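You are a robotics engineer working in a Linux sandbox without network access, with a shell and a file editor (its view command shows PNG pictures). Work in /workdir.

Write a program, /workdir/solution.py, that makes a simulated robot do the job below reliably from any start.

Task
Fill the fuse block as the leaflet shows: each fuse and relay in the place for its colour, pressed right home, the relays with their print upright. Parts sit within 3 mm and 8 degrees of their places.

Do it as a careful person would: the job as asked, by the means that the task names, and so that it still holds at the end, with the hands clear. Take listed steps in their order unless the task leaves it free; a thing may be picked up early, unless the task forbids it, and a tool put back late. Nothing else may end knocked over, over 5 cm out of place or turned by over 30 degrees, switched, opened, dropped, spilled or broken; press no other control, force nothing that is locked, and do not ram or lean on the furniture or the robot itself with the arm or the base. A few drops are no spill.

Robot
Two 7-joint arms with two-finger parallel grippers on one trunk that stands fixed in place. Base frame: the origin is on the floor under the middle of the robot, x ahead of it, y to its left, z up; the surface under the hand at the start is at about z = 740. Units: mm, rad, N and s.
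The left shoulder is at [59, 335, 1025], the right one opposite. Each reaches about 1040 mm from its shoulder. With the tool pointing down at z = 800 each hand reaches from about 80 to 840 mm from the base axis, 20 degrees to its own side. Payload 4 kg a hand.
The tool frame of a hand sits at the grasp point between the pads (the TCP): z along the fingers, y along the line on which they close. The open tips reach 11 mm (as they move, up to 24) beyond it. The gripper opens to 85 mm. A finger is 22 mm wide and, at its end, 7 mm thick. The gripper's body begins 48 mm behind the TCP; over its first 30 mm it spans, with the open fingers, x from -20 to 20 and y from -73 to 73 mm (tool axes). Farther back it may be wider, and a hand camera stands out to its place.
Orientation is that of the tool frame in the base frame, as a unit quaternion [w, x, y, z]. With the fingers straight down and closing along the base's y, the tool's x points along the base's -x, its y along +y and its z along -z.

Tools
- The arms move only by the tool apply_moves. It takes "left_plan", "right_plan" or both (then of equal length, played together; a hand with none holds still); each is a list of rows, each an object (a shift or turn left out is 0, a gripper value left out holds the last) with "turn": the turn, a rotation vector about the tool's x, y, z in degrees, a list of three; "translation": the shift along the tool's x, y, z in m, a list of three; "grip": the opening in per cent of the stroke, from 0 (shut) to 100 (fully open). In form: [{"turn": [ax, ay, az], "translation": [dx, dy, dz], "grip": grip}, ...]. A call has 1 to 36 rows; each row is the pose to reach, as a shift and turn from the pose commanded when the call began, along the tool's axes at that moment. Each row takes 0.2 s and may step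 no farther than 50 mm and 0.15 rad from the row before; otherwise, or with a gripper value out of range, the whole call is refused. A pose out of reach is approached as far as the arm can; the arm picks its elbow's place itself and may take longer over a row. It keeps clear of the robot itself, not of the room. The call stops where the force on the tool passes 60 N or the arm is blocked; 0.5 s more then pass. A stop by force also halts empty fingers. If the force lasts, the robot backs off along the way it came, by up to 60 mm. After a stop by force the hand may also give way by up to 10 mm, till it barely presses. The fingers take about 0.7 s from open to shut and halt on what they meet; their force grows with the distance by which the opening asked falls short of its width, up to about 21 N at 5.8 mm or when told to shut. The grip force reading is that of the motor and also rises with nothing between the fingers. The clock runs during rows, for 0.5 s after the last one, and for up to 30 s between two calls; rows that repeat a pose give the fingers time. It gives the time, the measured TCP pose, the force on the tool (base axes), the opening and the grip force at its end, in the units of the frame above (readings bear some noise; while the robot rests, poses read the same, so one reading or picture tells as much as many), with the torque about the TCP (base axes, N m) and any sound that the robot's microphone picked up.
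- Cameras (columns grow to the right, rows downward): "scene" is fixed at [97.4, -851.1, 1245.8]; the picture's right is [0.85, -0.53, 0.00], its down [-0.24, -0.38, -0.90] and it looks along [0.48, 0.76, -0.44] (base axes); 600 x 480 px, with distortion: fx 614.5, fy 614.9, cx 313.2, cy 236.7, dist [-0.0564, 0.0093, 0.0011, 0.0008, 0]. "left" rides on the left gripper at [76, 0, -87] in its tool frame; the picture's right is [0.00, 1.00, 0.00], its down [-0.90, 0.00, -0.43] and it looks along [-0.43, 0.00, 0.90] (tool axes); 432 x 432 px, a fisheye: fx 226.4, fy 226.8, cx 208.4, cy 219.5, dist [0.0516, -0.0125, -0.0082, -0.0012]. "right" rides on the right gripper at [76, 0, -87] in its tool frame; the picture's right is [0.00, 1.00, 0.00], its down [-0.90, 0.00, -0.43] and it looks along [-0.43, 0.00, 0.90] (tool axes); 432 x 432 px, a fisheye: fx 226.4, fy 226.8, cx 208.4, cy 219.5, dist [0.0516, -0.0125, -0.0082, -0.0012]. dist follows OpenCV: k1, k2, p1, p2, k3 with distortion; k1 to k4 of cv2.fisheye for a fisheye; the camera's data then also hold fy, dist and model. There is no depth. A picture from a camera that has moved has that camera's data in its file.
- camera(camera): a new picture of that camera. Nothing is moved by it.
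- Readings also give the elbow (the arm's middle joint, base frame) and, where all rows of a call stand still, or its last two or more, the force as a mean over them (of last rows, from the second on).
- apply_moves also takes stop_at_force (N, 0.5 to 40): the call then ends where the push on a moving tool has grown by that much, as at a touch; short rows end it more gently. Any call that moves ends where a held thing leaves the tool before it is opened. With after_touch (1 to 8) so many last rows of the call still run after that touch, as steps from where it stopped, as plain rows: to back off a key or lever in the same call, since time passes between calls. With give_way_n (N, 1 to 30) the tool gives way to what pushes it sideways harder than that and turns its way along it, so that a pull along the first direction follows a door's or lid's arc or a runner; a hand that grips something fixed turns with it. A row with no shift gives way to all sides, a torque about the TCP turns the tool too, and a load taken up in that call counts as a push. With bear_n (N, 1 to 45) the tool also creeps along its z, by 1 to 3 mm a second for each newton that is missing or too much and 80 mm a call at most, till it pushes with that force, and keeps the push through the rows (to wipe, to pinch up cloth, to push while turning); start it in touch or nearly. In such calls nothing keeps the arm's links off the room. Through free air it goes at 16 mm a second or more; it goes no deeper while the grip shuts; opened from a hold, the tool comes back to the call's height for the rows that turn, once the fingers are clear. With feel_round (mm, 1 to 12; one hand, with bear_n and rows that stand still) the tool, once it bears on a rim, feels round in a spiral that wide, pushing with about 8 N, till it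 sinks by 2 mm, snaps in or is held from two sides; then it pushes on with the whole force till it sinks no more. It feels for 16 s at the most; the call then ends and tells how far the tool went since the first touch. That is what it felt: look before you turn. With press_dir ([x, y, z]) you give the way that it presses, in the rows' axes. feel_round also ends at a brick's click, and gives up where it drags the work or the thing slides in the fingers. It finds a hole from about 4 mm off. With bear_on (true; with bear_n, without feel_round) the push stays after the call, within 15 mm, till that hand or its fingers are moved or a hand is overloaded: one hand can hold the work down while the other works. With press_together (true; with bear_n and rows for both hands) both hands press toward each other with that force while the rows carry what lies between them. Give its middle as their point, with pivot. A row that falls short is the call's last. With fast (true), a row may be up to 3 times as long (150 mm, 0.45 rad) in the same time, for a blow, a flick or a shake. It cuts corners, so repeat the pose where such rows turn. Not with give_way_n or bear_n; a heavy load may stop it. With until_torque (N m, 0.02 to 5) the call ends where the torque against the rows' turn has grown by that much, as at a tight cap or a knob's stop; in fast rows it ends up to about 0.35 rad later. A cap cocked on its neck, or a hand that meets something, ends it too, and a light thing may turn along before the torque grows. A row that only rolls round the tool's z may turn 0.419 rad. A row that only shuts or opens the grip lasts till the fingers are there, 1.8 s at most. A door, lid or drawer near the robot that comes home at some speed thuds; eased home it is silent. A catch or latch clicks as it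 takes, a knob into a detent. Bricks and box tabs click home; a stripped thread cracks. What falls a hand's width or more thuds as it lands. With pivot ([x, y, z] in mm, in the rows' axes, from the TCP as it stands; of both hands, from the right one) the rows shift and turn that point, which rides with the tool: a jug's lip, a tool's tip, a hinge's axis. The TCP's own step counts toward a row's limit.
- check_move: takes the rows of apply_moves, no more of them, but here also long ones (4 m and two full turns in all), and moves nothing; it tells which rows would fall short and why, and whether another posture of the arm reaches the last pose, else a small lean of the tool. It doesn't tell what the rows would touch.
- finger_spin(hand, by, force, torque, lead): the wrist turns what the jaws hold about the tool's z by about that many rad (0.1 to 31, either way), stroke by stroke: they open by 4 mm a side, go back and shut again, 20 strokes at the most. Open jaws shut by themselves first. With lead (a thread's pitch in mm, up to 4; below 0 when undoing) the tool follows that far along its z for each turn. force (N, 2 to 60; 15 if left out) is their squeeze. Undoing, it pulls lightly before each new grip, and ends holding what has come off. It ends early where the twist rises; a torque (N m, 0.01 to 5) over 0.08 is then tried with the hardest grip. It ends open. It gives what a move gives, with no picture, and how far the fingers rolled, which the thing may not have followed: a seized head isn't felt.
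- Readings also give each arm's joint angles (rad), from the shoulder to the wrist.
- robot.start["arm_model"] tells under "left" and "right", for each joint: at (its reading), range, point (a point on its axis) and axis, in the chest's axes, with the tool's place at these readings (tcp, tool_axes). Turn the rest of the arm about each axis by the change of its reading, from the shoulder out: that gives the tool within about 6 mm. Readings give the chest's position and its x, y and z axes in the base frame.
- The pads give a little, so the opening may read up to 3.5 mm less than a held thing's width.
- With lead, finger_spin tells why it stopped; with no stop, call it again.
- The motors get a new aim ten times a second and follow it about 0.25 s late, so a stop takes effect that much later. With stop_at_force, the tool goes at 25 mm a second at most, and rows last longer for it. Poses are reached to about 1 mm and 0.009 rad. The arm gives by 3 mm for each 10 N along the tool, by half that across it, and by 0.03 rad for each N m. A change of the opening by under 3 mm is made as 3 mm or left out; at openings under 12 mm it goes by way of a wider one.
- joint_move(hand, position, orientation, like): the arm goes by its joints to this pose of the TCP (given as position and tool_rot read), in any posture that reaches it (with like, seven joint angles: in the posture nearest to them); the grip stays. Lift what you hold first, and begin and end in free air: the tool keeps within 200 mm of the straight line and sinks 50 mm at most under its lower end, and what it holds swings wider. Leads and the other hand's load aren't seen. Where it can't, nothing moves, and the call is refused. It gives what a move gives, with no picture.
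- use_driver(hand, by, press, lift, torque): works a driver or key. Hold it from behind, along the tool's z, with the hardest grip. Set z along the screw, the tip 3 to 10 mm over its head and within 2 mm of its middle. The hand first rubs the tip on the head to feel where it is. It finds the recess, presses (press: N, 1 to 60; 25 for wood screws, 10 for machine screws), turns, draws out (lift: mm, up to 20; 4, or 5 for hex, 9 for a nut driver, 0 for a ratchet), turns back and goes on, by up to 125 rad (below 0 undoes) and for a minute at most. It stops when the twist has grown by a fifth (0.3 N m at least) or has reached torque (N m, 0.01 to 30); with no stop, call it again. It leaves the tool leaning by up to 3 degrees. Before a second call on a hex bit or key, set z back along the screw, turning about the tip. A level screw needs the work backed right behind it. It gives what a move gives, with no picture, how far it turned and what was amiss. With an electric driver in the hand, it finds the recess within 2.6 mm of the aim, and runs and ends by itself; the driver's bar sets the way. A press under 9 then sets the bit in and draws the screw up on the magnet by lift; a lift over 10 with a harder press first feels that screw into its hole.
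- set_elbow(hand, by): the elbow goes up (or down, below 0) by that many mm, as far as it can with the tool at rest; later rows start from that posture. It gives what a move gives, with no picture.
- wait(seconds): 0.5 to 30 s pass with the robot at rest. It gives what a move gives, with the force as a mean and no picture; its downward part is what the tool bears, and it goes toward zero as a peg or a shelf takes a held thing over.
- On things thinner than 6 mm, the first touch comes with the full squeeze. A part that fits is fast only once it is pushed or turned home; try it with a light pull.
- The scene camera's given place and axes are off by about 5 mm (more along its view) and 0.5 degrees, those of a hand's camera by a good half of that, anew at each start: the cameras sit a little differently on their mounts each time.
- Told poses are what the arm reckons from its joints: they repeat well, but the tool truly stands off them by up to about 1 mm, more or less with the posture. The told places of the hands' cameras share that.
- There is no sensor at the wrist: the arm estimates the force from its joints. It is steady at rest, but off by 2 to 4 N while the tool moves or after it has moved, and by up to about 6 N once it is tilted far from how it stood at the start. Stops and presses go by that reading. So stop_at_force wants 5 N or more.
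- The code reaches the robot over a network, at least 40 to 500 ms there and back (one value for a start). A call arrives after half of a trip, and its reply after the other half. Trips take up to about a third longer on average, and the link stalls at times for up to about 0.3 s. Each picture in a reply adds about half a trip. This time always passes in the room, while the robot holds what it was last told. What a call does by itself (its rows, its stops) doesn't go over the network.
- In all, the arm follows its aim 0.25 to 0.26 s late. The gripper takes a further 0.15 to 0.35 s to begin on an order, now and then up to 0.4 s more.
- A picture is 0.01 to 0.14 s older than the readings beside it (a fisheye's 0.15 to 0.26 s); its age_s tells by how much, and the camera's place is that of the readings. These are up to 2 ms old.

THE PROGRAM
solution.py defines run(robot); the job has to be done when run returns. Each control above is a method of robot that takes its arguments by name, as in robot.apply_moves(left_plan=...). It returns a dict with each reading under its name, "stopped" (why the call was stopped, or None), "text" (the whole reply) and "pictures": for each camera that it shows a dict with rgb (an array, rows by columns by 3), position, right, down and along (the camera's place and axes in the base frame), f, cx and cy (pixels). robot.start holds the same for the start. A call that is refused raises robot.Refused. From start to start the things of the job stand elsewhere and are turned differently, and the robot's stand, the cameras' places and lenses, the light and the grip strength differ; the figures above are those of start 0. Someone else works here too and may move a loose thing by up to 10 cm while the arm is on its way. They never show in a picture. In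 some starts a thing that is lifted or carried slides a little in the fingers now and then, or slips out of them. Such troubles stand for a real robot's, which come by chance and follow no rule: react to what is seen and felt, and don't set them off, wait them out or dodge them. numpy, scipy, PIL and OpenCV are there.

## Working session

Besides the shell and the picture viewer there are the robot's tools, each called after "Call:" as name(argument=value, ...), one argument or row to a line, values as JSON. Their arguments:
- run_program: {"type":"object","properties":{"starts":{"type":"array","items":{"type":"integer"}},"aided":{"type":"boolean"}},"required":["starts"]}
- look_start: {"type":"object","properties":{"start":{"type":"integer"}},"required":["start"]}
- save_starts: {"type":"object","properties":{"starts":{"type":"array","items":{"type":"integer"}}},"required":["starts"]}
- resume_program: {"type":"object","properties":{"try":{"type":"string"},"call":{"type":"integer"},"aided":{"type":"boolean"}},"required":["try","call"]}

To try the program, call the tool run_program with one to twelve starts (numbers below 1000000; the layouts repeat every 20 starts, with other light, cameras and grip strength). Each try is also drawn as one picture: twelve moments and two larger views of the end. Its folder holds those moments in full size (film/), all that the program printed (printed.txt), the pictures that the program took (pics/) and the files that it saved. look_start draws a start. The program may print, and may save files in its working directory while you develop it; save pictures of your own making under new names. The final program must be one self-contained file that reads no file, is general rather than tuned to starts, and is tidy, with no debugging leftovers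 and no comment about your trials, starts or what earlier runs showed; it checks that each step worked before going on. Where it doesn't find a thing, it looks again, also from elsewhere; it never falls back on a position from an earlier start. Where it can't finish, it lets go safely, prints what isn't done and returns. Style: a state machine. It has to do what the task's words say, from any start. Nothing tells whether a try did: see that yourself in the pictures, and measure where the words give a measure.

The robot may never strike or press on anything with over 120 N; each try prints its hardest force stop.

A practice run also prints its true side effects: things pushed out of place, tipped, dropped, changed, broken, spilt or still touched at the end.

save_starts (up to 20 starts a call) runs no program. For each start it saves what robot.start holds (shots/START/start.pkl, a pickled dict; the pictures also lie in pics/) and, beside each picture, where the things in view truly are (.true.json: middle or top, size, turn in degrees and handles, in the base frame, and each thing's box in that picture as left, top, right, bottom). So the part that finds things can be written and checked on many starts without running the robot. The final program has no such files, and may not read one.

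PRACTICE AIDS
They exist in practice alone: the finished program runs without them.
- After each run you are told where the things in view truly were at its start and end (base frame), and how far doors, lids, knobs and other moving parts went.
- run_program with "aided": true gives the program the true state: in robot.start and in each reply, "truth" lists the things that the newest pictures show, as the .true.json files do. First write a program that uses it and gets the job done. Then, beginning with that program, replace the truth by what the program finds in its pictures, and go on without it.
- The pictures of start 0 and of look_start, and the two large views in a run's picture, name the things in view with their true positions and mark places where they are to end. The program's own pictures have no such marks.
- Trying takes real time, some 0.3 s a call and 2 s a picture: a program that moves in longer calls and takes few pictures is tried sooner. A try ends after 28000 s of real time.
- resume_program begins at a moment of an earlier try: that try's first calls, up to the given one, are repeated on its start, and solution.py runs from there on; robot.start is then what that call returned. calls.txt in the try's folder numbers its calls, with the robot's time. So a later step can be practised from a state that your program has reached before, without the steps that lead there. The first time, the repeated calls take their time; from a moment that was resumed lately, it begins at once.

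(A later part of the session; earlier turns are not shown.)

```bash
cd /workdir && sed -n 1,520p solution.py
```

```text
"""Fill a fuse block as its leaflet shows, with two arms and their hand cameras.

The job is a state machine (class Job). It begins with find_block, calibrate, read_leaflet and survey. Then, in the
leaflet's order, each part goes through choose, approach, pick, hand_over or show, inspect, insert and verify or press.
A part in a tight place is first dragged out of it, and one that is held the wrong way is laid down and taken anew.
A step that fails its check leads to recover, which frees the hands and looks again. The last state is check_all.

Lengths are in mm, forces in N, angles in degrees (joint angles in rad).
"""
import collections
import contextlib
import functools
import heapq
import itertools
import math
from typing import NamedTuple

import cv2
import numpy as np
from scipy import ndimage
from scipy.optimize import least_squares, linear_sum_assignment, minimize
from scipy.spatial.transform import Rotation

HANDS = ("left", "right")
OTHER = {"left": "right", "right": "left"}
SIDE = {"left": 1, "right": -1}
UP = np.array([0.0, 0.0, 1.0])
NOMINAL_TABLE = 740.0


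class Trouble(Exception):
    """A step did not work out as planned."""


class Refusal(Trouble):
    """The robot would not make a move."""


# ------------------------------------------------------------------ geometry

def about(axis, degrees):
    """Rotation matrix about the x, y or z axis."""
    c, s = math.cos(math.radians(degrees)), math.sin(math.radians(degrees))
    i, j = {"x": (1, 2), "y": (2, 0), "z": (0, 1)}[axis]
    rot = np.eye(3)
    rot[i, i], rot[i, j], rot[j, i], rot[j, j] = c, -s, s, c
    return rot


def from_rotvec(vector):
    return cv2.Rodrigues(np.asarray(vector, float))[0]


def to_rotvec(rot):
    return Rotation.from_matrix(rot).as_rotvec()


def turned_onto(vector, goal):
    """The least rotation that turns a vector into the goal's direction."""
    return Rotation.align_vectors(goal, vector)[0].as_matrix()


def heading(vector):
    return math.degrees(math.atan2(vector[1], vector[0]))


def wrap(degrees, period=360.0):
    return (degrees + period / 2) % period - period / 2


def level(degrees):
    """Level unit vector with this heading."""
    return about("z", degrees)[:, 0]


def downward(camera_heading):
    """Tool orientation with the fingers down and the camera standing out toward this heading."""
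    return about("z", camera_heading) @ np.diag([1.0, -1.0, -1.0])


class Pose:
    """A place and an orientation; pose * other chains them, pose(points) carries points along."""

    def __init__(self, pos=(0, 0, 0), rot=None):
        self.pos = np.array(pos, float)
        self.rot = np.eye(3) if rot is None else np.array(rot, float)

    def __call__(self, points):
        return np.asarray(points, float) @ self.rot.T + self.pos

    def __mul__(self, other):
        return Pose(self(other.pos), self.rot @ other.rot)

    def inverse(self):
        return Pose(-self.rot.T @ self.pos, self.rot.T)

    def local(self, points):
        return (np.asarray(points, float) - self.pos) @ self.rot

    def shifted(self, shift):
        return Pose(self.pos + shift, self.rot)

    def at_height(self, z):
        return Pose([self.pos[0], self.pos[1], z], self.rot)

    def nudged(self, step):
        """Moved along and turned about its own axes by six numbers (mm, degrees)."""
        return self * Pose(step[:3], from_rotvec(np.radians(step[3:])))


def turn_between(pose, other):
    return math.degrees(np.linalg.norm(to_rotvec(pose.rot.T @ other.rot)))


def corners(box):
    """The eight corners of a box given as ((x0, x1), (y0, y1), (z0, z1)); with more values, all their combinations."""
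    return np.array(list(itertools.product(*box)), float)


def box_distance(points, box):
    """Distance of points from a box, below zero inside it."""
    box = np.asarray(box, float)
    beyond = np.abs(points - box.mean(1)) - np.ptp(box, 1) / 2
    return np.linalg.norm(beyond.clip(0), axis=-1) + beyond.max(-1).clip(None, 0)


def surface_points(box, spacing):
    points = corners([np.linspace(low, high, math.ceil((high - low) / spacing) + 1) for low, high in box])
    return points[box_distance(points, box) > -0.01]


# ------------------------------------------------------------------ gripper

STROKE = 85.0
HAND_BOXES = [((-20, 20), (-45, 45), (-78, -48)), ((-45, 45), (-30, 30), (-330, -78)),
              ((-30, 30), (-45, 45), (-330, -78)), ((45, 108), (-28, 28), (-128, -62))]


def tip_reach(opening):
    """How far the fingertips reach beyond the TCP at this opening."""
    return math.sqrt(57.2 ** 2 - (opening / 2 - 5.3) ** 2) - 33.3


def poking(point, rot):
    """The tool's pose with an edge of the shut fingertips on this point. Laid flat, they chatter on a hard top."""
    return Pose(point, rot @ downward(0) @ about("y", 4)) * Pose([11, 0, -tip_reach(0)])


def finger_boxes(opening):
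    """Pads, their backs and the links of both fingers, in the tool frame."""
    half, tip = opening / 2, tip_reach(opening)
    one = [((-11, 11), (half, half + 7.5), (tip - 38, tip)),
           ((-8, 8), (half, half + 14), (tip - 38, tip - 5)),
           ((-19, 19), (half - 1, half + 18), (tip - 50, tip - 38)),
           ((-14, 14), (half, half + 34), (tip - 56, tip - 38))]
    return one + [(x, (-y[1], -y[0]), z) for x, y, z in one]


@functools.cache
def hand_points(opening):
    """Points on the hand's surface in the tool frame, closest together on the fingertips."""
    boxes = finger_boxes(opening) + HAND_BOXES
    fine, coarse = (np.vstack([surface_points(box, spacing) for box in some])
                    for some, spacing in ((boxes[:8], 4.0), (boxes, 20.0)))
    return np.vstack([fine[fine[:, 2] > tip_reach(opening) - 9.5], coarse])


# ------------------------------------------------------------------ pictures

class View:
    """A hand camera's picture, with the tool's pose and the camera's place on the tool."""

    def __init__(self, picture, arm):
        self.rgb = np.ascontiguousarray(picture["rgb"])
        self.focal = float(picture["f"]), float(picture.get("fy", picture["f"]))
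        self.centre = float(picture["cx"]), float(picture["cy"])
        self.dist = [float(term) for term in picture["dist"]]
        axes = np.array([picture["right"], picture["down"], picture["along"]], float).T
        self.told = Pose(picture["position"], Rotation.from_matrix(axes).as_matrix())
        self.hand, self.tool, self.opening = arm.hand, arm.pose, arm.opening
        self.correct(arm.mount_error)

    def correct(self, mount_error):
        """Take the camera's mounting error into account and mark what the gripper hides."""
        self.camera = self.told.nudged(mount_error)
        v, u = np.indices(self.rgb.shape[:2])
        self.clear = (np.hypot(u - self.centre[0], v - self.centre[1]) < 1.11 * self.focal[0]).astype(np.uint8)
        half, tip = self.opening / 2, tip_reach(self.opening)
        body = [((-20, 20), (-40, 40), (-75, -47))]
        for side in (-1, 1):
            body += [((-20, 20), sorted((side * near, side * far)), (-75, tip - depth))
                     for near, far, depth in ((half - 3, half + 40, 50), (min(half, 25) - 3, 75, 62))]
        self.cover(self.tool, finger_boxes(self.opening) + body)

    def silhouette(self, points):
        """Mask of the pixels within the outline of these points."""
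        mask = np.zeros_like(self.clear)
        cv2.fillConvexPoly(mask, cv2.convexHull(np.round(self.project(points)).astype(np.int32)), 1)
        return cv2.dilate(mask, np.ones((5, 5), np.uint8)) > 0

    def cover(self, pose, boxes):
        """Mark what these boxes hide."""
        for box in boxes:
            self.clear[self.silhouette(pose(corners([(low, (low + high) / 2, high) for low, high in box])))] = 0

    def through_lens(self, x, y, z):
        """Pixel columns and rows of points given in the camera's frame."""
        radius = np.sqrt(x * x + y * y) + 1e-9
        angle = np.minimum(np.arctan2(radius, z), 1.6)
        squared, (k1, k2, k3, k4) = angle * angle, self.dist
        scale = angle * (1 + squared * (k1 + squared * (k2 + squared * (k3 + squared * k4)))) / radius
        return x * scale * self.focal[0] + self.centre[0], y * scale * self.focal[1] + self.centre[1]

    def project(self, points, camera=None):
        """Pixel places of points given in the base frame."""
        return np.stack(self.through_lens(*np.moveaxis((camera or self.camera).local(points), -1, 0)), -1)

    def sample(self, points):
        """The colours at a grid of points, and whether the gripper leaves each in sight."""
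        places = self.project(points).astype(np.float32)
        seen = cv2.remap(self.clear, places, None, cv2.INTER_NEAREST) > 0
        return cv2.remap(self.rgb, places, None, cv2.INTER_LINEAR), seen


def plane_grid(pose, x_range, y_range, step):
    """Points of a pose's xy plane; rows run along its x, columns along its y."""
    x = np.arange(x_range[0], x_range[1] + step / 2, step)
    y = np.arange(y_range[0], y_range[1] + step / 2, step)
    return pose.pos + x[:, None, None] * pose.rot[:, 0] + y[None, :, None] * pose.rot[:, 1]


# ------------------------------------------------------------------ arms

LEAST_STRETCH = 256.0
EASY_STRETCH = 700.0
FULL_STRETCH = 724.0
FARTHEST_ACROSS = 190.0
TALLEST_THING = 59.0
CARRY_ROOM = 10.0


class Ground:
    """How high things stand at each place on the table, with a margin around them.

    It is nowhere lower than a lying relay, since loose parts may have been moved.
    """

    def __init__(self, solids, table):
        heights = np.full((300, 500), table + 28, np.float32)
        for points in sorted((pose(corners(box)) for pose, box in solids), key=lambda points: points[:, 2].max()):
            cv2.fillConvexPoly(heights, cv2.convexHull(self._cells(points)), max(points[:, 2].max(), table + 28))
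        self.heights = cv2.dilate(heights, np.ones((7, 7)))

    @staticmethod
    def _cells(points):
        return np.round(points[:, 1::-1] / 4 + (250, 0)).clip(0, (499, 299)).astype(np.int32)

    def room(self, points):
        """Least height of these points over the ground."""
        columns, rows = self._cells(points).T
        return (points[:, 2] - self.heights[rows, columns]).min()


class Chain:
    """An arm's kinematics, used to choose postures with the elbow up and in line with the hand."""

    def __init__(self, model, chest):
        self.at = np.array(model["at"])
        self.limit = np.array(model["range"])
        self.points = chest(model["point"])
        self.axes = np.array(model["axis"]) @ chest.rot.T
        self.tool = chest * Pose(model["tcp"], Rotation.from_matrix(np.array(model["tool_axes"]).T).as_matrix())
        self.shoulder = self.points[1]
        self.wrist_length = np.linalg.norm(self.tool.pos - self.points[5])

    def forward(self, angles):
        """The tool's pose at these joint angles, and its Jacobian (mm and rad for each rad)."""
        carry, points, axes = Pose(), [], []
        for point, axis, turn in zip(self.points, self.axes, angles - self.at):
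            points.append(carry(point))
            axes.append(carry.rot @ axis)
            rot = from_rotvec(axis * turn)
            carry = carry * Pose(point - rot @ point, rot)
        tool = carry * self.tool
        return tool, np.vstack([np.cross(axes, tool.pos - np.array(points)).T, np.array(axes).T])

    def wrist(self, pose):
        """The way from the shoulder to the wrist with the tool at this pose."""
        return pose.pos - pose.rot[:, 2] * self.wrist_length - self.shoulder

    def stretch(self, pose):
        return np.linalg.norm(self.wrist(pose))

    def spans(self, pose):
        """Whether the pose is neither too near for the elbow nor too far."""
        return LEAST_STRETCH < self.stretch(pose) < FULL_STRETCH

    def within_reach(self, pose):
        """This pose, shifted level toward or away from the shoulder as far as is needed to reach it."""
        way = level(heading(self.wrist(pose))) * (1 if self.stretch(pose) < EASY_STRETCH else -1)
        return next(filter(self.spans, (pose.shifted(way * far) for far in range(0, 400, 5))), pose)

    def solve(self, pose, angles, pull=0.0):
        """Joint angles near these that reach the pose, clear of the joints' ends; None if none do.

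        The pull brings the elbow in line with the hand.
        """
        margin = np.array([0.3, 0.3, 0.3, 0.1, 0.3, 0.2, 0.3])
        low, high = self.limit[:, 0] + margin, self.limit[:, 1] - margin
        weight = np.array([1, 1, 1, 300, 300, 300.0])
        for _ in range(25):
            tool, jacobian = self.forward(angles)
            miss = np.r_[pose.pos - tool.pos, to_rotvec(pose.rot @ tool.rot.T)] * weight
            excess = np.clip(angles, low, high) - angles
            rows = np.vstack([jacobian * weight[:, None], np.diag(60.0 * (excess != 0)),
                              pull * np.eye(7)[2], 2 * np.eye(7)])
            step = np.linalg.lstsq(rows, np.r_[miss, 60 * excess, -pull * angles[2], np.zeros(7)], rcond=None)[0]
            angles = angles + step / max(1.0, np.abs(step).max() / 0.6)
            if np.abs(step).max() < 0.003:
                break
        return angles if np.linalg.norm(miss) < 4 and np.abs(excess).max() < 0.1 else None

    def posture(self, pose, now):
        """Joint angles that reach the pose with the elbow up and the wrist bent the usual way, near to now."""
        swing = math.radians(heading(self.wrist(pose))) * np.sign(self.axes[0][2])
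        best, best_cost = None, math.inf
        for forearm, roll in itertools.product((0.0, -1.3, 1.3), (-2.0, 0.0, 2.0)):
            angles = self.solve(pose, np.array([swing, 0.7, 0.0, 1.5, forearm, 1.0, roll]), pull=5)
            if angles is not None and angles[5] > 0:
                cost = 4 * abs(angles[2]) + abs(angles[4]) + 0.15 * np.abs(angles - now).sum()
                if cost < best_cost:
                    best, best_cost = angles, cost
            if best_cost < 1.2:
                break
        if best is None:
            raise Trouble(f"the arm has no posture for {np.round(pose.pos)}")
        return best


class Arm:
    """One arm with its gripper and camera. It keeps track of the commanded pose, which rows start from."""

    def __init__(self, robot, hand, readings):
        self.robot, self.hand, self.readings = robot, hand, readings
        chest = Pose(readings["chest position"], np.array(readings["chest axes"]).T)
        self.chain = Chain(readings["arm_model"][hand], chest)
        self.mount_error = np.zeros(6)
        self.table, self.front, self.middle = NOMINAL_TABLE, math.inf, 0.0
        self.aim = self.pose
        self.load = []

    @property
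    def pose(self):
        w, x, y, z = self.readings[self.hand + "_tool_rot"]
        return Pose(self.readings[self.hand + "_position"], Rotation.from_quat([x, y, z, w]).as_matrix())

    @property
    def opening(self):
        return self.readings[self.hand + "_opening"]

    @property
    def squeeze(self):
        return self.readings[self.hand + "_finger_force"]

    @property
    def angles(self):
        return np.array(self.readings[self.hand + "_joint angles"])

    def reaches(self, pose):
        """Whether the pose and the air over it are in reach, and not so far across that the other arm is in the way."""
        return (self.chain.spans(pose) and self.chain.spans(pose.shifted(UP * 45))
                and (self.middle - pose.pos[1]) * SIDE[self.hand] < FARTHEST_ACROSS)

    def _call(self, control, goal, **arguments):
        """Use a control of the robot that is to bring the tool to the goal, and return its reply."""
        try:
            reply = control(**arguments)
        except self.robot.Refused as refusal:
            raise Refusal(f"a move of the {self.hand} arm was refused: {refusal}") from refusal
        self.readings.update(reply)
        stopped = reply["stopped"] or ""
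        if not stopped:
            self.aim = goal
        elif "measured" in stopped or turn_between(self.pose, goal) > 2:
            self.aim = self.pose
        else:
            self.aim = Pose(self.pose.pos, goal.rot)
        if "left the tool" in stopped:
            raise Trouble("the part has slipped out of the fingers")
        return reply

    def _unhindered(self, reply):
        if reply["stopped"]:
            raise Trouble(f"the {self.hand} arm was stopped: {reply['stopped']}")

    def _play(self, poses, opening=None, **options):
        """Send these poses as one call's rows and return the reply."""
        rows = []
        for pose in poses:
            step = self.aim.inverse() * pose
            rows.append({"translation": (step.pos / 1000).tolist(), "turn": np.degrees(to_rotvec(step.rot)).tolist()})
            if opening is not None:
                rows[-1]["grip"] = float(np.clip(100 * opening / STROKE, 0, 100))
        return self._call(self.robot.apply_moves, poses[-1], **{self.hand + "_plan": rows}, **options)

    def _lines(self, goals, step):
        """Poses in straight lines from here by way of the goals, at most this step apart."""
        poses = []
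        for start, goal in zip((self.aim, *goals), goals):
            turn = to_rotvec(start.rot.T @ goal.rot)
            count = math.ceil(max(np.linalg.norm(goal.pos - start.pos) / step, np.linalg.norm(turn) / 0.12) - 0.01)
            poses += [Pose(start.pos + (goal.pos - start.pos) * k / count, start.rot @ from_rotvec(turn * k / count))
                      for k in range(1, count + 1)]
        return poses

    def move(self, *goals, opening=None, step=40.0):
        """Go through free air, straight from goal to goal, and come to rest."""
        for _ in range(2):
            poses = [*self._lines(goals, step), goals[-1]]
            for first in range(0, len(poses), 36):
                self._unhindered(self._play(poses[first:first + 36], opening))
            miss = np.linalg.norm(self.pose.pos - goals[-1].pos)
            if miss > 2:
                self.aim = self.pose
            if miss < 4:
                return
            goals = goals[-1:]
        raise Trouble(f"the {self.hand} arm fell short of its goal")

    def rise(self, by):
        self.move(self.chain.within_reach(self.aim.shifted(UP * by)), step=25)

    def draw_back(self, by):
        """Go back along the fingers."""
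        self.move(self.chain.within_reach(self.aim * Pose([0, 0, -by])), step=20)

    def touch(self, goal, force=8.0):
        """Go straight toward the goal till the force has grown by so much; tell whether it did."""
        poses = self._lines([goal], 4.0)
        return any(self._play(poses[first:first + 36], stop_at_force=force)["stopped"]
                   for first in range(0, len(poses), 36))

    def bear(self, force, *goals, **options):
        """Push along the fingers with this force, standing still or sliding slowly along the goals; return the reply.

        A slide ends early where it doesn't fit into one call.
        """
        poses = self._lines(goals, 3.0)[:34] or [self.aim] * 5
        return self._play(poses + poses[-1:] * 2, bear_n=force, **options)

    def feel_down(self, expected, beyond):
        """The tool's height where the fingers meet something, at the expected pose or a little beyond; else None.

        The hand may spring back from a touch, so one that seems too high is repeated.
        """
        goal = expected.shifted(-UP * beyond)
        if not self.touch(goal, 6):
            return None
        first = self.pose.pos[2]
        if first > expected.pos[2] + 2:
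            self.rise(6)
            self.touch(goal, 6)
        return min(first, self.pose.pos[2])

    def grip(self, opening):
        """Drive the fingers to this opening and return the one that they reach."""
        self._play([self.aim], opening)
        return self.opening

    def outline(self, pose):
        """Points of the hand and its load, with the tool at this pose."""
        return pose(np.vstack([hand_points(0), hand_points(round(self.opening)), *self.load]))

    def headroom(self, pose):
        """How far over the tallest things on the table the hand is, with the tool at this pose."""
        return self.outline(pose)[:, 2].min() - self.table - TALLEST_THING

    def raised(self, pose):
        """This pose, raised into free air."""
        return self.chain.within_reach(pose.shifted(UP * max(0, 37 - self.headroom(pose))))

    def go(self, goal, opening=None):
        """Go to a pose by way of the free air over the things on the table and in front of the leaflet.

        A shift is made in straight lines; a turn or a change of posture is made by the joints.
        """
        def way_out(pose):
            return [self.raised(pose), self.raised(pose.shifted([min(0, self.front - pose.pos[0]), 0, 0]))]

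        leaving, coming = way_out(self.aim), way_out(goal)[::-1]
        change = np.abs(self.chain.posture(goal, self.angles) - self.angles)
        if turn_between(self.aim, goal) > 20 or (change[2::2] > (0.45, 1.3, 1.3)).any():
            if np.linalg.norm(leaving[-1].pos - self.aim.pos) > 3:
                self.move(*leaving)
            self.travel(coming[0], self.chain.posture(coming[0], self.angles))
            leaving = []
        elif np.linalg.norm(goal.pos - self.aim.pos) < 20:
            leaving = coming = []
        if np.linalg.norm(self.aim.pos - goal.pos) > 0.5 or (opening is not None and abs(opening - self.opening) > 3):
            self.move(*leaving, *coming, goal, opening=opening)

    def _joint_way(self, like):
        """The poses that the tool passes when the joints go straight to these angles."""
        return [self.chain.forward(angles)[0] for angles in np.linspace(self.angles, like, 13)]

    def _by_joints(self, goal, like):
        x, y, z, w = Rotation.from_matrix(goal.rot).as_quat().tolist()
        self._unhindered(self._call(self.robot.joint_move, goal, hand=self.hand, position=goal.pos.tolist(),
                                    orientation=[w, x, y, z], like=like.tolist()))

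    def travel(self, goal, like, splits=3):
        """Go by the joints to a pose in free air and its posture; in legs where the tool would sag or swing wide."""
        way = self._joint_way(like)
        places = np.array([pose.pos for pose in way])
        swing = places - np.linspace(places[0], places[-1], len(way))
        direct = (min(self.headroom(pose) for pose in way) > 15
                  and swing[:, 2].min() > -30 and np.linalg.norm(swing, axis=1).max() < 110
                  and places[:, 0].max() < max(self.front, *places[[0, -1], 0]) + 15)
        if direct or not splits:
            try:
```

Call:
run_program(
  starts=[52,53,54,55,56,57,58,59,60,61,62,63],
  aided=false,
)

```text
start 52: the program ran to its end; ended at 1323 s after 651 calls; force stops 0; side effects: none; picture: runs/030_start52/film.png
truly, at the start (base frame, mm): orange fuse middle [728.0, 208.0, 744.0], turned -70.0 degrees; yellow fuse middle [399.0, 139.0, 744.0], turned 56.0 degrees; red fuse middle [656.0, 22.0, 744.0], turned 101.0 degrees; green fuse middle [438.0, 222.0, 744.0], turned -28.0 degrees; blue fuse middle [723.0, 305.0, 744.0], turned 123.0 degrees; green fuse middle [708.0, 104.0, 744.0], turned 4.0 degrees; blue fuse middle [540.0, 229.0, 744.0], turned -29.0 degrees; yellow fuse middle [445.0, -18.0, 744.0], turned -141.0 degrees; orange fuse middle [489.0, 102.0, 765.0], turned -98.0 degrees; red fuse middle [651.0, 167.0, 744.0], turned 110.0 degrees; grey relay middle [399.0, -441.0, 754.0], turned -77.0 degrees; white relay middle [480.0, -244.0, 754.0], turned -54.0 degrees; white relay middle [554.0, -538.0, 754.0], turned -78.0 degrees; grey relay middle [638.0, -344.0, 768.0], turned 89.0 degrees; fuse stand middle [490.0, 180.0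, 750.0], turned -90.0 degrees; fuse stand middle [590.0, 180.0, 750.0], turned -90.0 degrees
truly, at the end (base frame, mm): orange fuse middle [608.0, -2.0, 778.0], turned 90.0 degrees; yellow fuse middle [550.0, -64.0, 778.0], turned 90.0 degrees; red fuse middle [608.0, -64.0, 778.0], turned 90.0 degrees; green fuse middle [550.0, -2.0, 778.0], turned 90.0 degrees; blue fuse middle [608.0, -126.0, 778.0], turned 90.0 degrees; green fuse middle [608.0, -95.0, 778.0], turned 90.0 degrees; blue fuse middle [550.0, -33.0, 778.0], turned 90.0 degrees; yellow fuse middle [608.0, -33.0, 778.0], turned -90.0 degrees; orange fuse middle [550.0, -95.0, 778.0], turned -90.0 degrees; red fuse middle [550.0, -126.0, 778.0], turned 90.0 degrees; grey relay middle [608.0, -176.0, 782.0], turned 90.0 degrees; white relay middle [608.0, -230.0, 782.0], turned 90.0 degrees; white relay middle [550.0, -176.0, 782.0], turned 90.0 degrees; grey relay middle [550.0, -230.0, 782.0], turned 90.0 degrees; fuse stand middle [490.0, 180.0, 750.0], turned -90.0 degrees; fuse stand middle [590.0, 180.0, 750.0], turned -90.0 degrees
to fill: 2 yellow, 8 yellow, 0 green, 10 green, 3 orange, 7 orange, 4 red, 9 red, 1 blue, 11 blue, 6 grey, 12 grey, 5 white, 13 white
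done: every socket is filled

start 53: the program ran to its end; ended at 1576 s after 692 calls; force stops 0; side effects: none; picture: runs/030_start53/film.png
truly, at the start (base frame, mm): orange fuse middle [590.0, 380.0, 765.0], turned 90.0 degrees; yellow fuse middle [419.0, 330.0, 744.0], turned -45.0 degrees; red fuse middle [548.0, 293.0, 744.0], turned -82.0 degrees; green fuse middle [443.0, 460.0, 744.0], turned -40.0 degrees; blue fuse middle [739.0, 424.0, 744.0], turned -58.0 degrees; green fuse middle [649.0, 366.0, 744.0], turned 114.0 degrees; blue fuse middle [392.0, 398.0, 744.0], turned -113.0 degrees; yellow fuse middle [457.0, 239.0, 744.0], turned -161.0 degrees; orange fuse middle [431.0, 379.0, 744.0], turned -149.0 degrees; red fuse middle [526.0, 506.0, 744.0], turned 9.0 degrees; grey relay middle [420.0, -272.0, 754.0], turned -171.0 degrees; white relay middle [443.0, -152.0, 754.0], turned -96.0 degrees; white relay middle [545.0, -194.0, 754.0], turned 90.0 degrees; grey relay middle [534.0, -91.0, 754.0], turned 19.0 degrees; relay stand middle [485.0, -196.0, 750.0], turned -90.0 degrees; fuse stand middle [490.0, 380.0, 750.0], turned -90.0 degrees
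truly, at the end (base frame, mm): orange fuse middle [608.0, 198.0, 778.0], turned 90.0 degrees; yellow fuse middle [550.0, 136.0, 778.0], turned 90.0 degrees; red fuse middle [550.0, 74.0, 778.0], turned 90.0 degrees; green fuse middle [550.0, 198.0, 778.0], turned -90.0 degrees; blue fuse middle [608.0, 74.0, 778.0], turned 90.0 degrees; green fuse middle [608.0, 105.0, 778.0], turned -90.0 degrees; blue fuse middle [550.0, 167.0, 778.0], turned 90.0 degrees; yellow fuse middle [608.0, 167.0, 778.0], turned -90.0 degrees; orange fuse middle [550.0, 105.0, 778.0], turned 90.0 degrees; red fuse middle [608.0, 136.0, 778.0], turned -90.0 degrees; grey relay middle [550.0, -30.0, 782.0], turned 90.0 degrees; white relay middle [550.0, 24.0, 782.0], turned 90.0 degrees; white relay middle [608.0, -30.0, 782.0], turned 90.0 degrees; grey relay middle [608.0, 24.0, 782.0], turned 90.0 degrees; fuse stand middle [490.0, 380.0, 750.0], turned -90.0 degrees; relay stand middle [485.0, -196.0, 750.0], turned -90.0 degrees
to fill: 2 yellow, 8 yellow, 0 green, 10 green, 3 orange, 7 orange, 4 red, 9 red, 1 blue, 11 blue, 6 grey, 12 grey, 5 white, 13 white
done: every socket is filled

start 54: the program ran to its end; ended at 1436 s after 676 calls; force stops 0; side effects: none; picture: runs/030_start54/film.png
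truly, at the start (base frame, mm): orange fuse middle [490.0, 380.0, 765.0], turned 90.0 degrees; yellow fuse middle [323.0, 359.0, 744.0], turned 73.0 degrees; red fuse middle [307.0, 118.0, 744.0], turned -68.0 degrees; green fuse middle [390.0, 452.0, 765.0], turned 90.0 degrees; blue fuse middle [540.0, 453.0, 744.0], turned -104.0 degrees; green fuse middle [490.0, 260.0, 747.0], turned 87.0 degrees; blue fuse middle [286.0, 423.0, 744.0], turned -114.0 degrees; yellow fuse middle [300.0, 307.0, 744.0], turned 56.0 degrees; orange fuse middle [335.0, 193.0, 744.0], turned -138.0 degrees; red fuse middle [537.0, 355.0, 744.0], turned -101.0 degrees; grey relay middle [343.0, -232.0, 754.0], turned -124.0 degrees; white relay middle [305.0, -159.0, 754.0], turned 10.0 degrees; white relay middle [459.0, -306.0, 754.0], turned -50.0 degrees; grey relay middle [533.0, -105.0, 758.0], turned 66.0 degrees; fuse stand middle [490.0, 380.0, 750.0], turned -90.0 degrees; fuse stand middle [390.0, 380.0, 750.0], turned -90.0 degrees
truly, at the end (base frame, mm): orange fuse middle [450.0, 105.0, 778.0], turned 90.0 degrees; yellow fuse middle [450.0, 136.0, 778.0], turned 90.0 degrees; red fuse middle [450.0, 74.0, 778.0], turned 90.0 degrees; green fuse middle [450.0, 198.0, 778.0], turned 90.0 degrees; blue fuse middle [508.0, 74.0, 778.0], turned 90.0 degrees; green fuse middle [508.0, 105.0, 779.0], turned 90.0 degrees; blue fuse middle [450.0, 167.0, 778.0], turned 90.0 degrees; yellow fuse middle [508.0, 167.0, 778.0], turned 90.0 degrees; orange fuse middle [508.0, 198.0, 778.0], turned 90.0 degrees; red fuse middle [508.0, 136.0, 778.0], turned 90.0 degrees; grey relay middle [508.0, 24.0, 782.0], turned 90.0 degrees; white relay middle [450.0, 24.0, 782.0],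 turned 90.0 degrees; white relay middle [508.0, -30.0, 782.0], turned 90.0 degrees; grey relay middle [450.0, -30.0, 782.0], turned 90.0 degrees; fuse stand middle [390.0, 380.0, 750.0], turned -90.0 degrees; relay stand middle [399.0, -177.0, 750.0], turned -94.0 degrees
to fill: 2 yellow, 8 yellow, 0 green, 10 green, 3 orange, 7 orange, 4 red, 9 red, 1 blue, 11 blue, 6 grey, 12 grey, 5 white, 13 white
press: the grey relay isn't home
done: every socket is filled

start 55: the program ran to its end; ended at 1572 s after 783 calls; force stops 0; side effects: none; picture: runs/030_start55/film.png
truly, at the start (base frame, mm): orange fuse middle [446.0, 302.0, 744.0], turned 2.0 degrees; yellow fuse middle [282.0, 309.0, 744.0], turned -103.0 degrees; red fuse middle [453.0, 214.0, 744.0], turned 177.0 degrees; green fuse middle [434.0, 390.0, 744.0], turned -115.0 degrees; blue fuse middle [632.0, 341.0, 744.0], turned 17.0 degrees; green fuse middle [551.0, 255.0, 744.0], turned -81.0 degrees; blue fuse middle [312.0, 387.0, 744.0], turned -102.0 degrees; yellow fuse middle [320.0, 144.0, 744.0], turned 10.0 degrees; orange fuse middle [385.0, 209.0, 744.0], turned -74.0 degrees; red fuse middle [623.0, 282.0, 744.0], turned -92.0 degrees; grey relay middle [442.0, -361.0, 754.0], turned -95.0 degrees; white relay middle [410.0, -183.0, 754.0], turned 21.0 degrees; white relay middle [488.0, -378.0, 754.0], turned -128.0 degrees; grey relay middle [585.0, -272.0, 754.0], turned -31.0 degrees; relay stand middle [344.0, -231.0, 750.0], turned -117.0 degrees; fuse leaflet middle [667.0, 2.0, 873.0], turned -94.0 degrees
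truly, at the end (base frame, mm): orange fuse middle [450.0, 55.0, 778.0], turned 90.0 degrees; yellow fuse middle [508.0, 117.0, 778.0], turned -90.0 degrees; red fuse middle [508.0, 86.0, 778.0], turned 90.0 degrees; green fuse middle [508.0, 55.0, 778.0], turned 90.0 degrees; blue fuse middle [508.0, 24.0, 778.0], turned 90.0 degrees; green fuse middle [450.0, 148.0, 778.0], turned 90.0 degrees; blue fuse middle [450.0, 117.0, 778.0], turned 90.0 degrees; yellow fuse middle [450.0, 86.0, 778.0], turned 90.0 degrees; orange fuse middle [508.0, 148.0, 778.0], turned 90.0 degrees; red fuse middle [450.0, 24.0, 778.0], turned 90.0 degrees; grey relay middle [508.0, -26.0, 782.0], turned 89.0 degrees; white relay middle [508.0, -80.0, 782.0], turned 90.0 degrees; white relay middle [449.0, -25.0, 782.0], turned 90.0 degrees; grey relay middle [450.0, -80.0, 782.0], turned 90.0 degrees; fuse stand middle [390.0, 330.0, 750.0], turned -90.0 degrees; relay stand middle [344.0, -231.0, 750.0], turned -117.0 degrees
to fill: 2 yellow, 8 yellow, 0 green, 10 green, 3 orange, 7 orange, 4 red, 9 red, 1 blue, 11 blue, 6 grey, 12 grey, 5 white, 13 white
hand_over: the part has slipped out of the fingers
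hand_over: the part has slipped out of the fingers
hand_over: the part has slipped out of the fingers
done: every socket is filled

start 56: the program ran to its end; ended at 1026 s after 578 calls; force stops 0; side effects: none; picture: runs/030_start56/film.png
truly, at the start (base frame, mm): orange fuse middle [610.0, 229.0, 765.0], turned 88.0 degrees; yellow fuse middle [372.0, 260.0, 744.0], turned 172.0 degrees; red fuse middle [455.0, 81.0, 744.0], turned 141.0 degrees; green fuse middle [481.0, 391.0, 744.0], turned 13.0 degrees; blue fuse middle [595.0, 372.0, 744.0], turned 179.0 degrees; green fuse middle [609.0, 193.0, 765.0], turned 88.0 degrees; blue fuse middle [426.0, 321.0, 744.0], turned -5.0 degrees; yellow fuse middle [400.0, 111.0, 744.0], turned -8.0 degrees; orange fuse middle [484.0, 154.0, 765.0], turned 67.0 degrees; red fuse middle [546.0, 278.0, 744.0], turned 12.0 degrees; grey relay middle [501.0, -479.0, 754.0], turned 44.0 degrees; white relay middle [435.0, -338.0, 754.0], turned -133.0 degrees; white relay middle [571.0, -385.0, 768.0], turned 82.0 degrees; grey relay middle [648.0, -340.0, 754.0], turned -160.0 degrees; fuse stand middle [483.0, 224.0, 750.0], turned -89.0 degrees; fuse stand middle [610.0, 229.0, 750.0], turned -92.0 degrees
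truly, at the end (base frame, mm): orange fuse middle [608.0, 48.0, 778.0], turned 90.0 degrees; yellow fuse middle [608.0, 17.0, 778.0], turned 90.0 degrees; red fuse middle [608.0, -14.0, 778.0], turned 90.0 degrees; green fuse middle [550.0, 48.0, 778.0], turned 90.0 degrees; blue fuse middle [608.0, -76.0, 778.0], turned 90.0 degrees; green fuse middle [608.0, -45.0, 778.0], turned 90.0 degrees; blue fuse middle [550.0, 17.0, 778.0], turned 90.0 degrees; yellow fuse middle [550.0, -14.0, 778.0], turned 90.0 degrees; orange fuse middle [550.0, -45.0, 778.0], turned 90.0 degrees; red fuse middle [550.0, -76.0, 778.0], turned 90.0 degrees; grey relay middle [550.0, -180.0, 782.0], turned 90.0 degrees; white relay middle [550.0, -126.0, 782.0], turned 90.0 degrees; white relay middle [608.0, -180.0, 782.0], turned 90.0 degrees; grey relay middle [608.0, -126.0, 782.0], turned 90.0 degrees; fuse stand middle [483.0, 224.0, 750.0], turned -89.0 degrees; relay stand middle [490.0, -355.0, 750.0], turned -90.0 degrees
to fill: 2 yellow, 8 yellow, 0 green, 10 green, 3 orange, 7 orange, 4 red, 9 red, 1 blue, 11 blue, 6 grey, 12 grey, 5 white, 13 white
done: every socket is filled

start 57: the program ran to its end; ended at 1293 s after 651 calls; force stops 0; side effects: none; picture: runs/030_start57/film.png
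truly, at the start (base frame, mm): orange fuse middle [600.0, 258.0, 765.0], turned 85.0 degrees; yellow fuse middle [339.0, 236.0, 744.0], turned -156.0 degrees; red fuse middle [545.0, 102.0, 747.0], turned 45.0 degrees; green fuse middle [471.0, 405.0, 744.0], turned -29.0 degrees; blue fuse middle [547.0, 338.0, 744.0], turned -15.0 degrees; green fuse middle [597.0, 222.0, 765.0], turned 85.0 degrees; blue fuse middle [488.0, 308.0, 744.0], turned 9.0 degrees; yellow fuse middle [357.0, 112.0, 744.0], turned 177.0 degrees; orange fuse middle [429.0, 95.0, 744.0], turned 108.0 degrees; red fuse middle [604.0, 294.0, 765.0], turned 85.0 degrees; grey relay middle [412.0, -475.0, 754.0], turned 121.0 degrees; white relay middle [476.0, -367.0, 754.0], turned -32.0 degrees; white relay middle [588.0, -392.0, 754.0], turned 81.0 degrees; grey relay middle [551.0, -318.0, 754.0], turned -139.0 degrees; fuse stand middle [440.0, 230.0, 750.0], turned -90.0 degrees; fuse stand middle [600.0, 258.0, 750.0], turned -95.0 degrees
truly, at the end (base frame, mm): orange fuse middle [500.0, -45.0, 778.0], turned 90.0 degrees; yellow fuse middle [500.0, -14.0, 778.0], turned 90.0 degrees; red fuse middle [558.0, -14.0, 778.0], turned 90.0 degrees; green fuse middle [500.0, 48.0, 778.0], turned 90.0 degrees; blue fuse middle [558.0, -76.0, 778.0], turned 90.0 degrees; green fuse middle [558.0, -45.0, 778.0], turned -90.0 degrees; blue fuse middle [500.0, 17.0, 778.0], turned 90.0 degrees; yellow fuse middle [558.0, 17.0, 778.0], turned 90.0 degrees; orange fuse middle [558.0, 48.0, 778.0], turned 90.0 degrees; red fuse middle [500.0, -76.0, 778.0], turned 90.0 degrees; grey relay middle [500.0, -180.0, 782.0], turned 90.0 degrees; white relay middle [558.0, -180.0, 782.0], turned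 90.0 degrees; white relay middle [500.0, -126.0, 782.0], turned 90.0 degrees; grey relay middle [558.0, -126.0, 782.0], turned 90.0 degrees; relay stand middle [420.0, -369.0, 750.0], turned -123.0 degrees; fuse stand middle [440.0, 230.0, 750.0], turned -90.0 degrees
to fill: 2 yellow, 8 yellow, 0 green, 10 green, 3 orange, 7 orange, 4 red, 9 red, 1 blue, 11 blue, 6 grey, 12 grey, 5 white, 13 white
insert: the part has slipped out of the fingers
done: every socket is filled

start 58: the program ran to its end; ended at 1558 s after 804 calls; force stops 0; side effects: none; picture: runs/030_start58/film.png
truly, at the start (base frame, mm): orange fuse middle [499.0, 177.0, 744.0], turned -79.0 degrees; yellow fuse middle [384.0, 177.0, 744.0], turned 41.0 degrees; red fuse middle [381.0, -74.0, 744.0], turned -177.0 degrees; green fuse middle [349.0, 240.0, 744.0], turned 158.0 degrees; blue fuse middle [491.0, 218.0, 744.0], turned -78.0 degrees; green fuse middle [539.0, 181.0, 765.0], turned -83.0 degrees; blue fuse middle [358.0, 295.0, 744.0], turned -161.0 degrees; yellow fuse middle [370.0, -2.0, 744.0], turned -72.0 degrees; orange fuse middle [353.0, 99.0, 744.0], turned 83.0 degrees; red fuse middle [626.0, 235.0, 744.0], turned 101.0 degrees; grey relay middle [383.0, -470.0, 754.0], turned -88.0 degrees; white relay middle [344.0, -318.0, 754.0], turned 144.0 degrees; white relay middle [456.0, -498.0, 754.0], turned 106.0 degrees; grey relay middle [557.0, -322.0, 754.0], turned 103.0 degrees; fuse stand middle [440.0, 180.0, 750.0], turned -90.0 degrees; fuse stand middle [540.0, 180.0, 750.0], turned -90.0 degrees
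truly, at the end (base frame, mm): orange fuse middle [558.0, -2.0, 779.0], turned 90.0 degrees; yellow fuse middle [558.0, -33.0, 778.0], turned 90.0 degrees; red fuse middle [558.0, -64.0, 778.0], turned -90.0 degrees; green fuse middle [558.0, -95.0, 778.0], turned 90.0 degrees; blue fuse middle [558.0, -126.0, 778.0], turned 90.0 degrees; green fuse middle [500.0, -2.0, 778.0], turned -90.0 degrees; blue fuse middle [500.0, -33.0, 778.0], turned 90.0 degrees; yellow fuse middle [500.0, -64.0, 778.0], turned -90.0 degrees; orange fuse middle [500.0, -95.0, 778.0], turned 90.0 degrees; red fuse middle [500.0, -126.0, 778.0], turned 90.0 degrees; grey relay middle [558.0, -176.0, 782.0], turned 90.0 degrees; white relay middle [558.0, -230.0, 782.0], turned 90.0 degrees; white relay middle [500.0, -176.0, 782.0], turned 90.0 degrees; grey relay middle [500.0, -230.0, 782.0], turned 90.0 degrees; fuse stand middle [440.0, 180.0, 750.0], turned -90.0 degrees; relay stand middle [440.0, -405.0, 750.0], turned -90.0 degrees
to fill: 2 yellow, 8 yellow, 0 green, 10 green, 3 orange, 7 orange, 4 red, 9 red, 1 blue, 11 blue, 6 grey, 12 grey, 5 white, 13 white
approach: the red fuse isn't where it was
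hand_over: the part has slipped out of the fingers
hand_over: the part has slipped out of the fingers
hand_over: the part has slipped out of the fingers
done: every socket is filled

start 59: the program ran to its end; ended at 1057 s after 550 calls; force stops 0; side effects: none; picture: runs/030_start59/film.png
truly, at the start (base frame, mm): orange fuse middle [691.0, 345.0, 744.0], turned 127.0 degrees; yellow fuse middle [490.0, 342.0, 744.0], turned 69.0 degrees; red fuse middle [523.0, 267.0, 744.0], turned -22.0 degrees; green fuse middle [421.0, 498.0, 744.0], turned 66.0 degrees; blue fuse middle [540.0, 452.0, 765.0], turned 90.0 degrees; green fuse middle [620.0, 250.0, 744.0], turned -105.0 degrees; blue fuse middle [374.0, 370.0, 744.0], turned 58.0 degrees; yellow fuse middle [328.0, 178.0, 744.0], turned 11.0 degrees; orange fuse middle [423.0, 232.0, 744.0], turned 154.0 degrees; red fuse middle [540.0, 416.0, 765.0], turned 90.0 degrees; grey relay middle [356.0, -196.0, 754.0], turned -99.0 degrees; white relay middle [366.0, -96.0, 754.0], turned 91.0 degrees; white relay middle [523.0, -211.0, 768.0], turned 55.0 degrees; grey relay middle [559.0, -158.0, 768.0], turned 55.0 degrees; fuse stand middle [440.0, 380.0, 750.0], turned -90.0 degrees; fuse stand middle [540.0, 380.0, 750.0], turned -90.0 degrees
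truly, at the end (base frame, mm): orange fuse middle [500.0, 105.0, 778.0], turned 90.0 degrees; yellow fuse middle [500.0, 136.0, 778.0], turned 90.0 degrees; red fuse middle [558.0, 136.0, 779.0], turned 90.0 degrees; green fuse middle [500.0, 198.0, 779.0], turned 90.0 degrees; blue fuse middle [500.0, 167.0, 778.0], turned 90.0 degrees; green fuse middle [558.0, 105.0, 778.0], turned 90.0 degrees; blue fuse middle [558.0, 74.0, 778.0], turned 90.0 degrees; yellow fuse middle [558.0, 167.0, 778.0], turned -90.0 degrees; orange fuse middle [558.0, 198.0, 778.0], turned -90.0 degrees; red fuse middle [500.0, 74.0, 778.0], turned 90.0 degrees; grey relay middle [558.0, 24.0, 781.0], turned 90.0 degrees; white relay middle [558.0, -30.0, 782.0], turned 90.0 degrees; white relay middle [500.0, 24.0, 782.0], turned 90.0 degrees; grey relay middle [500.0, -30.0, 782.0], turned 90.0 degrees; fuse stand middle [440.0, 380.0, 750.0], turned -90.0 degrees; relay stand middle [440.0, -205.0, 750.0], turned -90.0 degrees
to fill: 2 yellow, 8 yellow, 0 green, 10 green, 3 orange, 7 orange, 4 red, 9 red, 1 blue, 11 blue, 6 grey, 12 grey, 5 white, 13 white
done: every socket is filled

start 60: the program ran to its end; ended at 1284 s after 684 calls; force stops 0; side effects: none; picture: runs/030_start60/film.png
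truly, at the start (base frame, mm): orange fuse middle [540.0, 180.0, 765.0], turned 90.0 degrees; yellow fuse middle [440.0, 180.0, 765.0], turned 90.0 degrees; red fuse middle [636.0, 140.0, 744.0], turned -15.0 degrees; green fuse middle [440.0, 252.0, 765.0], turned 90.0 degrees; blue fuse middle [704.0, 238.0, 744.0], turned -7.0 degrees; green fuse middle [550.0, 46.0, 747.0], turned 12.0 degrees; blue fuse middle [494.0, 196.0, 744.0], turned 58.0 degrees; yellow fuse middle [410.0, 21.0, 744.0], turned -35.0 degrees; orange fuse middle [468.0, 44.0, 749.0], turned 117.0 degrees; red fuse middle [685.0, 166.0, 744.0], turned -41.0 degrees; grey relay middle [485.0, -404.0, 754.0], turned 78.0 degrees; white relay middle [368.0, -383.0, 754.0], turned 104.0 degrees; white relay middle [618.0, -419.0, 754.0], turned -148.0 degrees; grey relay middle [532.0, -303.0, 754.0], turned 77.0 degrees; fuse leaflet middle [724.0, -142.0, 873.0], turned -91.0 degrees; fuse stand middle [440.0, 180.0, 750.0], turned -90.0 degrees
truly, at the end (base frame, mm): orange fuse middle [500.0, -95.0, 778.0], turned 90.0 degrees; yellow fuse middle [500.0, -64.0, 778.0], turned 90.0 degrees; red fuse middle [500.0, -126.0, 778.0], turned 90.0 degrees; green fuse middle [500.0, -2.0, 778.0], turned 90.0 degrees; blue fuse middle [500.0, -33.0, 778.0], turned 90.0 degrees; green fuse middle [558.0, -95.0, 778.0], turned 90.0 degrees; blue fuse middle [558.0, -126.0, 778.0], turned 90.0 degrees; yellow fuse middle [558.0, -33.0, 778.0], turned 90.0 degrees; orange fuse middle [558.0, -2.0, 778.0], turned 90.0 degrees; red fuse middle [558.0, -64.0, 778.0], turned 90.0 degrees; grey relay middle [558.0, -176.0, 782.0], turned 90.0 degrees; white relay middle [558.0, -230.0, 782.0],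 turned 90.0 degrees; white relay middle [500.0, -176.0, 782.0], turned 90.0 degrees; grey relay middle [500.0, -230.0, 782.0], turned 90.0 degrees; fuse stand middle [440.0, 180.0, 750.0], turned -90.0 degrees; relay stand middle [440.0, -405.0, 750.0], turned -90.0 degrees
to fill: 2 yellow, 8 yellow, 0 green, 10 green, 3 orange, 7 orange, 4 red, 9 red, 1 blue, 11 blue, 6 grey, 12 grey, 5 white, 13 white
done: every socket is filled

start 61: the program ran to its end; ended at 1346 s after 606 calls; force stops 0; side effects: none; picture: runs/030_start61/film.png
truly, at the start (base frame, mm): orange fuse middle [540.0, 280.0, 765.0], turned 90.0 degrees; yellow fuse middle [454.0, 406.0, 744.0], turned 150.0 degrees; red fuse middle [501.0, 180.0, 744.0], turned 111.0 degrees; green fuse middle [522.0, 500.0, 744.0], turned 142.0 degrees; blue fuse middle [637.0, 370.0, 744.0], turned 68.0 degrees; green fuse middle [383.0, 194.0, 744.0], turned 176.0 degrees; blue fuse middle [355.0, 372.0, 744.0], turned -79.0 degrees; yellow fuse middle [380.0, 248.0, 744.0], turned 61.0 degrees; orange fuse middle [375.0, 300.0, 744.0], turned 0.0 degrees; red fuse middle [489.0, 380.0, 744.0], turned 13.0 degrees; grey relay middle [462.0, -316.0, 754.0], turned 20.0 degrees; white relay middle [352.0, -193.0, 754.0], turned -63.0 degrees; white relay middle [614.0, -304.0, 754.0], turned -38.0 degrees; grey relay middle [522.0, -217.0, 754.0], turned -39.0 degrees; fuse stand middle [440.0, 280.0, 750.0], turned -90.0 degrees; fuse stand middle [540.0, 280.0, 750.0], turned -90.0 degrees
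truly, at the end (base frame, mm): orange fuse middle [500.0, 5.0, 778.0], turned 90.0 degrees; yellow fuse middle [558.0, 67.0, 778.0], turned 90.0 degrees; red fuse middle [558.0, 36.0, 778.0], turned 90.0 degrees; green fuse middle [558.0, 5.0, 778.0], turned 90.0 degrees; blue fuse middle [558.0, -26.0, 778.0], turned 90.0 degrees; green fuse middle [500.0, 98.0, 779.0], turned 90.0 degrees; blue fuse middle [500.0, 67.0, 778.0], turned 90.0 degrees; yellow fuse middle [500.0, 36.0, 778.0], turned 90.0 degrees; orange fuse middle [558.0, 98.0, 778.0], turned 90.0 degrees; red fuse middle [500.0, -26.0, 778.0], turned 90.0 degrees; grey relay middle [558.0, -76.0, 782.0], turned 90.0 degrees; white relay middle [500.0, -76.0, 782.0], turned 90.0 degrees; white relay middle [558.0, -130.0, 782.0], turned 90.0 degrees; grey relay middle [500.0, -130.0, 782.0], turned 90.0 degrees; fuse stand middle [440.0, 280.0, 750.0], turned -90.0 degrees; fuse stand middle [540.0, 280.0, 750.0], turned -90.0 degrees
to fill: 2 yellow, 8 yellow, 0 green, 10 green, 3 orange, 7 orange, 4 red, 9 red, 1 blue, 11 blue, 6 grey, 12 grey, 5 white, 13 white
done: every socket is filled

start 62: the program ran to its end; ended at 1304 s after 604 calls; force stops 0; side effects: none; picture: runs/030_start62/film.png
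truly, at the start (base frame, mm): orange fuse middle [550.0, 241.0, 765.0], turned 90.0 degrees; yellow fuse middle [331.0, 346.0, 744.0], turned 114.0 degrees; red fuse middle [550.0, 169.0, 765.0], turned 90.0 degrees; green fuse middle [575.0, 461.0, 744.0], turned -12.0 degrees; blue fuse middle [550.0, 313.0, 765.0], turned 90.0 degrees; green fuse middle [550.0, 205.0, 765.0], turned 90.0 degrees; blue fuse middle [340.0, 435.0, 744.0], turned 163.0 degrees; yellow fuse middle [351.0, 162.0, 744.0], turned 15.0 degrees; orange fuse middle [384.0, 210.0, 744.0], turned -86.0 degrees; red fuse middle [634.0, 329.0, 744.0], turned 163.0 degrees; grey relay middle [397.0, -317.0, 768.0], turned -18.0 degrees; white relay middle [421.0, -185.0, 754.0], turned 139.0 degrees; white relay middle [608.0, -316.0, 754.0], turned -86.0 degrees; grey relay middle [483.0, -191.0, 754.0], turned -136.0 degrees; fuse stand middle [440.0, 280.0, 750.0], turned -90.0 degrees; fuse stand middle [550.0, 241.0, 750.0], turned -90.0 degrees
truly, at the end (base frame, mm): orange fuse middle [500.0, 5.0, 778.0], turned 90.0 degrees; yellow fuse middle [558.0, 67.0, 778.0], turned 90.0 degrees; red fuse middle [500.0, -26.0, 778.0], turned 90.0 degrees; green fuse middle [558.0, 5.0, 778.0], turned 90.0 degrees; blue fuse middle [500.0, 67.0, 778.0], turned 90.0 degrees; green fuse middle [500.0, 98.0, 778.0], turned 90.0 degrees; blue fuse middle [558.0, -26.0, 778.0], turned 90.0 degrees; yellow fuse middle [500.0, 36.0, 778.0], turned 90.0 degrees; orange fuse middle [558.0, 98.0, 778.0], turned 90.0 degrees; red fuse middle [558.0, 36.0, 778.0], turned 90.0 degrees; grey relay middle [500.0, -130.0, 782.0], turned 90.0 degrees; white relay middle [558.0, -130.0, 782.0], turned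 90.0 degrees; white relay middle [500.0, -76.0, 782.0], turned 90.0 degrees; grey relay middle [558.0, -76.0, 782.0], turned 90.0 degrees; relay stand middle [410.0, -342.0, 750.0], turned -69.0 degrees; fuse stand middle [440.0, 280.0, 750.0], turned -90.0 degrees
to fill: 2 yellow, 8 yellow, 0 green, 10 green, 3 orange, 7 orange, 4 red, 9 red, 1 blue, 11 blue, 6 grey, 12 grey, 5 white, 13 white
insert: the part has slipped out of the fingers
done: every socket is filled

start 63: the program ran to its end; ended at 1439 s after 765 calls; force stops 0; side effects: none; picture: runs/030_start63/film.png
truly, at the start (base frame, mm): orange fuse middle [499.0, 259.0, 744.0], turned 79.0 degrees; yellow fuse middle [359.0, 226.0, 744.0], turned 86.0 degrees; red fuse middle [617.0, 203.0, 744.0], turned -59.0 degrees; green fuse middle [432.0, 384.0, 744.0], turned -12.0 degrees; blue fuse middle [566.0, 364.0, 744.0], turned 56.0 degrees; green fuse middle [566.0, 210.0, 765.0], turned 95.0 degrees; blue fuse middle [370.0, 318.0, 744.0], turned -45.0 degrees; yellow fuse middle [412.0, 32.0, 744.0], turned 131.0 degrees; orange fuse middle [344.0, 89.0, 744.0], turned -93.0 degrees; red fuse middle [508.0, 410.0, 744.0], turned -136.0 degrees; grey relay middle [368.0, -419.0, 754.0], turned 34.0 degrees; white relay middle [364.0, -263.0, 754.0], turned -126.0 degrees; white relay middle [580.0, -468.0, 754.0], turned 146.0 degrees; grey relay middle [510.0, -254.0, 754.0], turned 66.0 degrees; fuse stand middle [563.0, 246.0, 750.0], turned -85.0 degrees; fuse stand middle [440.0, 230.0, 750.0], turned -90.0 degrees
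truly, at the end (base frame, mm): orange fuse middle [558.0, 48.0, 778.0], turned 90.0 degrees; yellow fuse middle [558.0, 17.0, 778.0], turned 90.0 degrees; red fuse middle [558.0, -14.0, 778.0], turned 90.0 degrees; green fuse middle [558.0, -45.0, 778.0], turned 90.0 degrees; blue fuse middle [558.0, -76.0, 778.0], turned 90.0 degrees; green fuse middle [500.0, 48.0, 778.0], turned 90.0 degrees; blue fuse middle [500.0, 17.0, 778.0], turned 90.0 degrees; yellow fuse middle [500.0, -14.0, 778.0], turned 90.0 degrees; orange fuse middle [500.0, -45.0, 778.0], turned 90.0 degrees; red fuse middle [500.0, -76.0, 778.0], turned 90.0 degrees; grey relay middle [500.0, -180.0, 782.0], turned 90.0 degrees; white relay middle [558.0, -180.0, 781.0], turned 90.0 degrees; white relay middle [500.0, -126.0, 782.0], turned 90.0 degrees; grey relay middle [558.0, -126.0, 782.0], turned 90.0 degrees; fuse stand middle [440.0, 230.0, 750.0], turned -90.0 degrees; relay stand middle [440.0, -355.0, 750.0], turned -90.0 degrees
to fill: 2 yellow, 8 yellow, 0 green, 10 green, 3 orange, 7 orange, 4 red, 9 red, 1 blue, 11 blue, 6 grey, 12 grey, 5 white, 13 white
hand_over: the part has slipped out of the fingers
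insert: the part has slipped out of the fingers
insert: the part has slipped out of the fingers
done: every socket is filled
```

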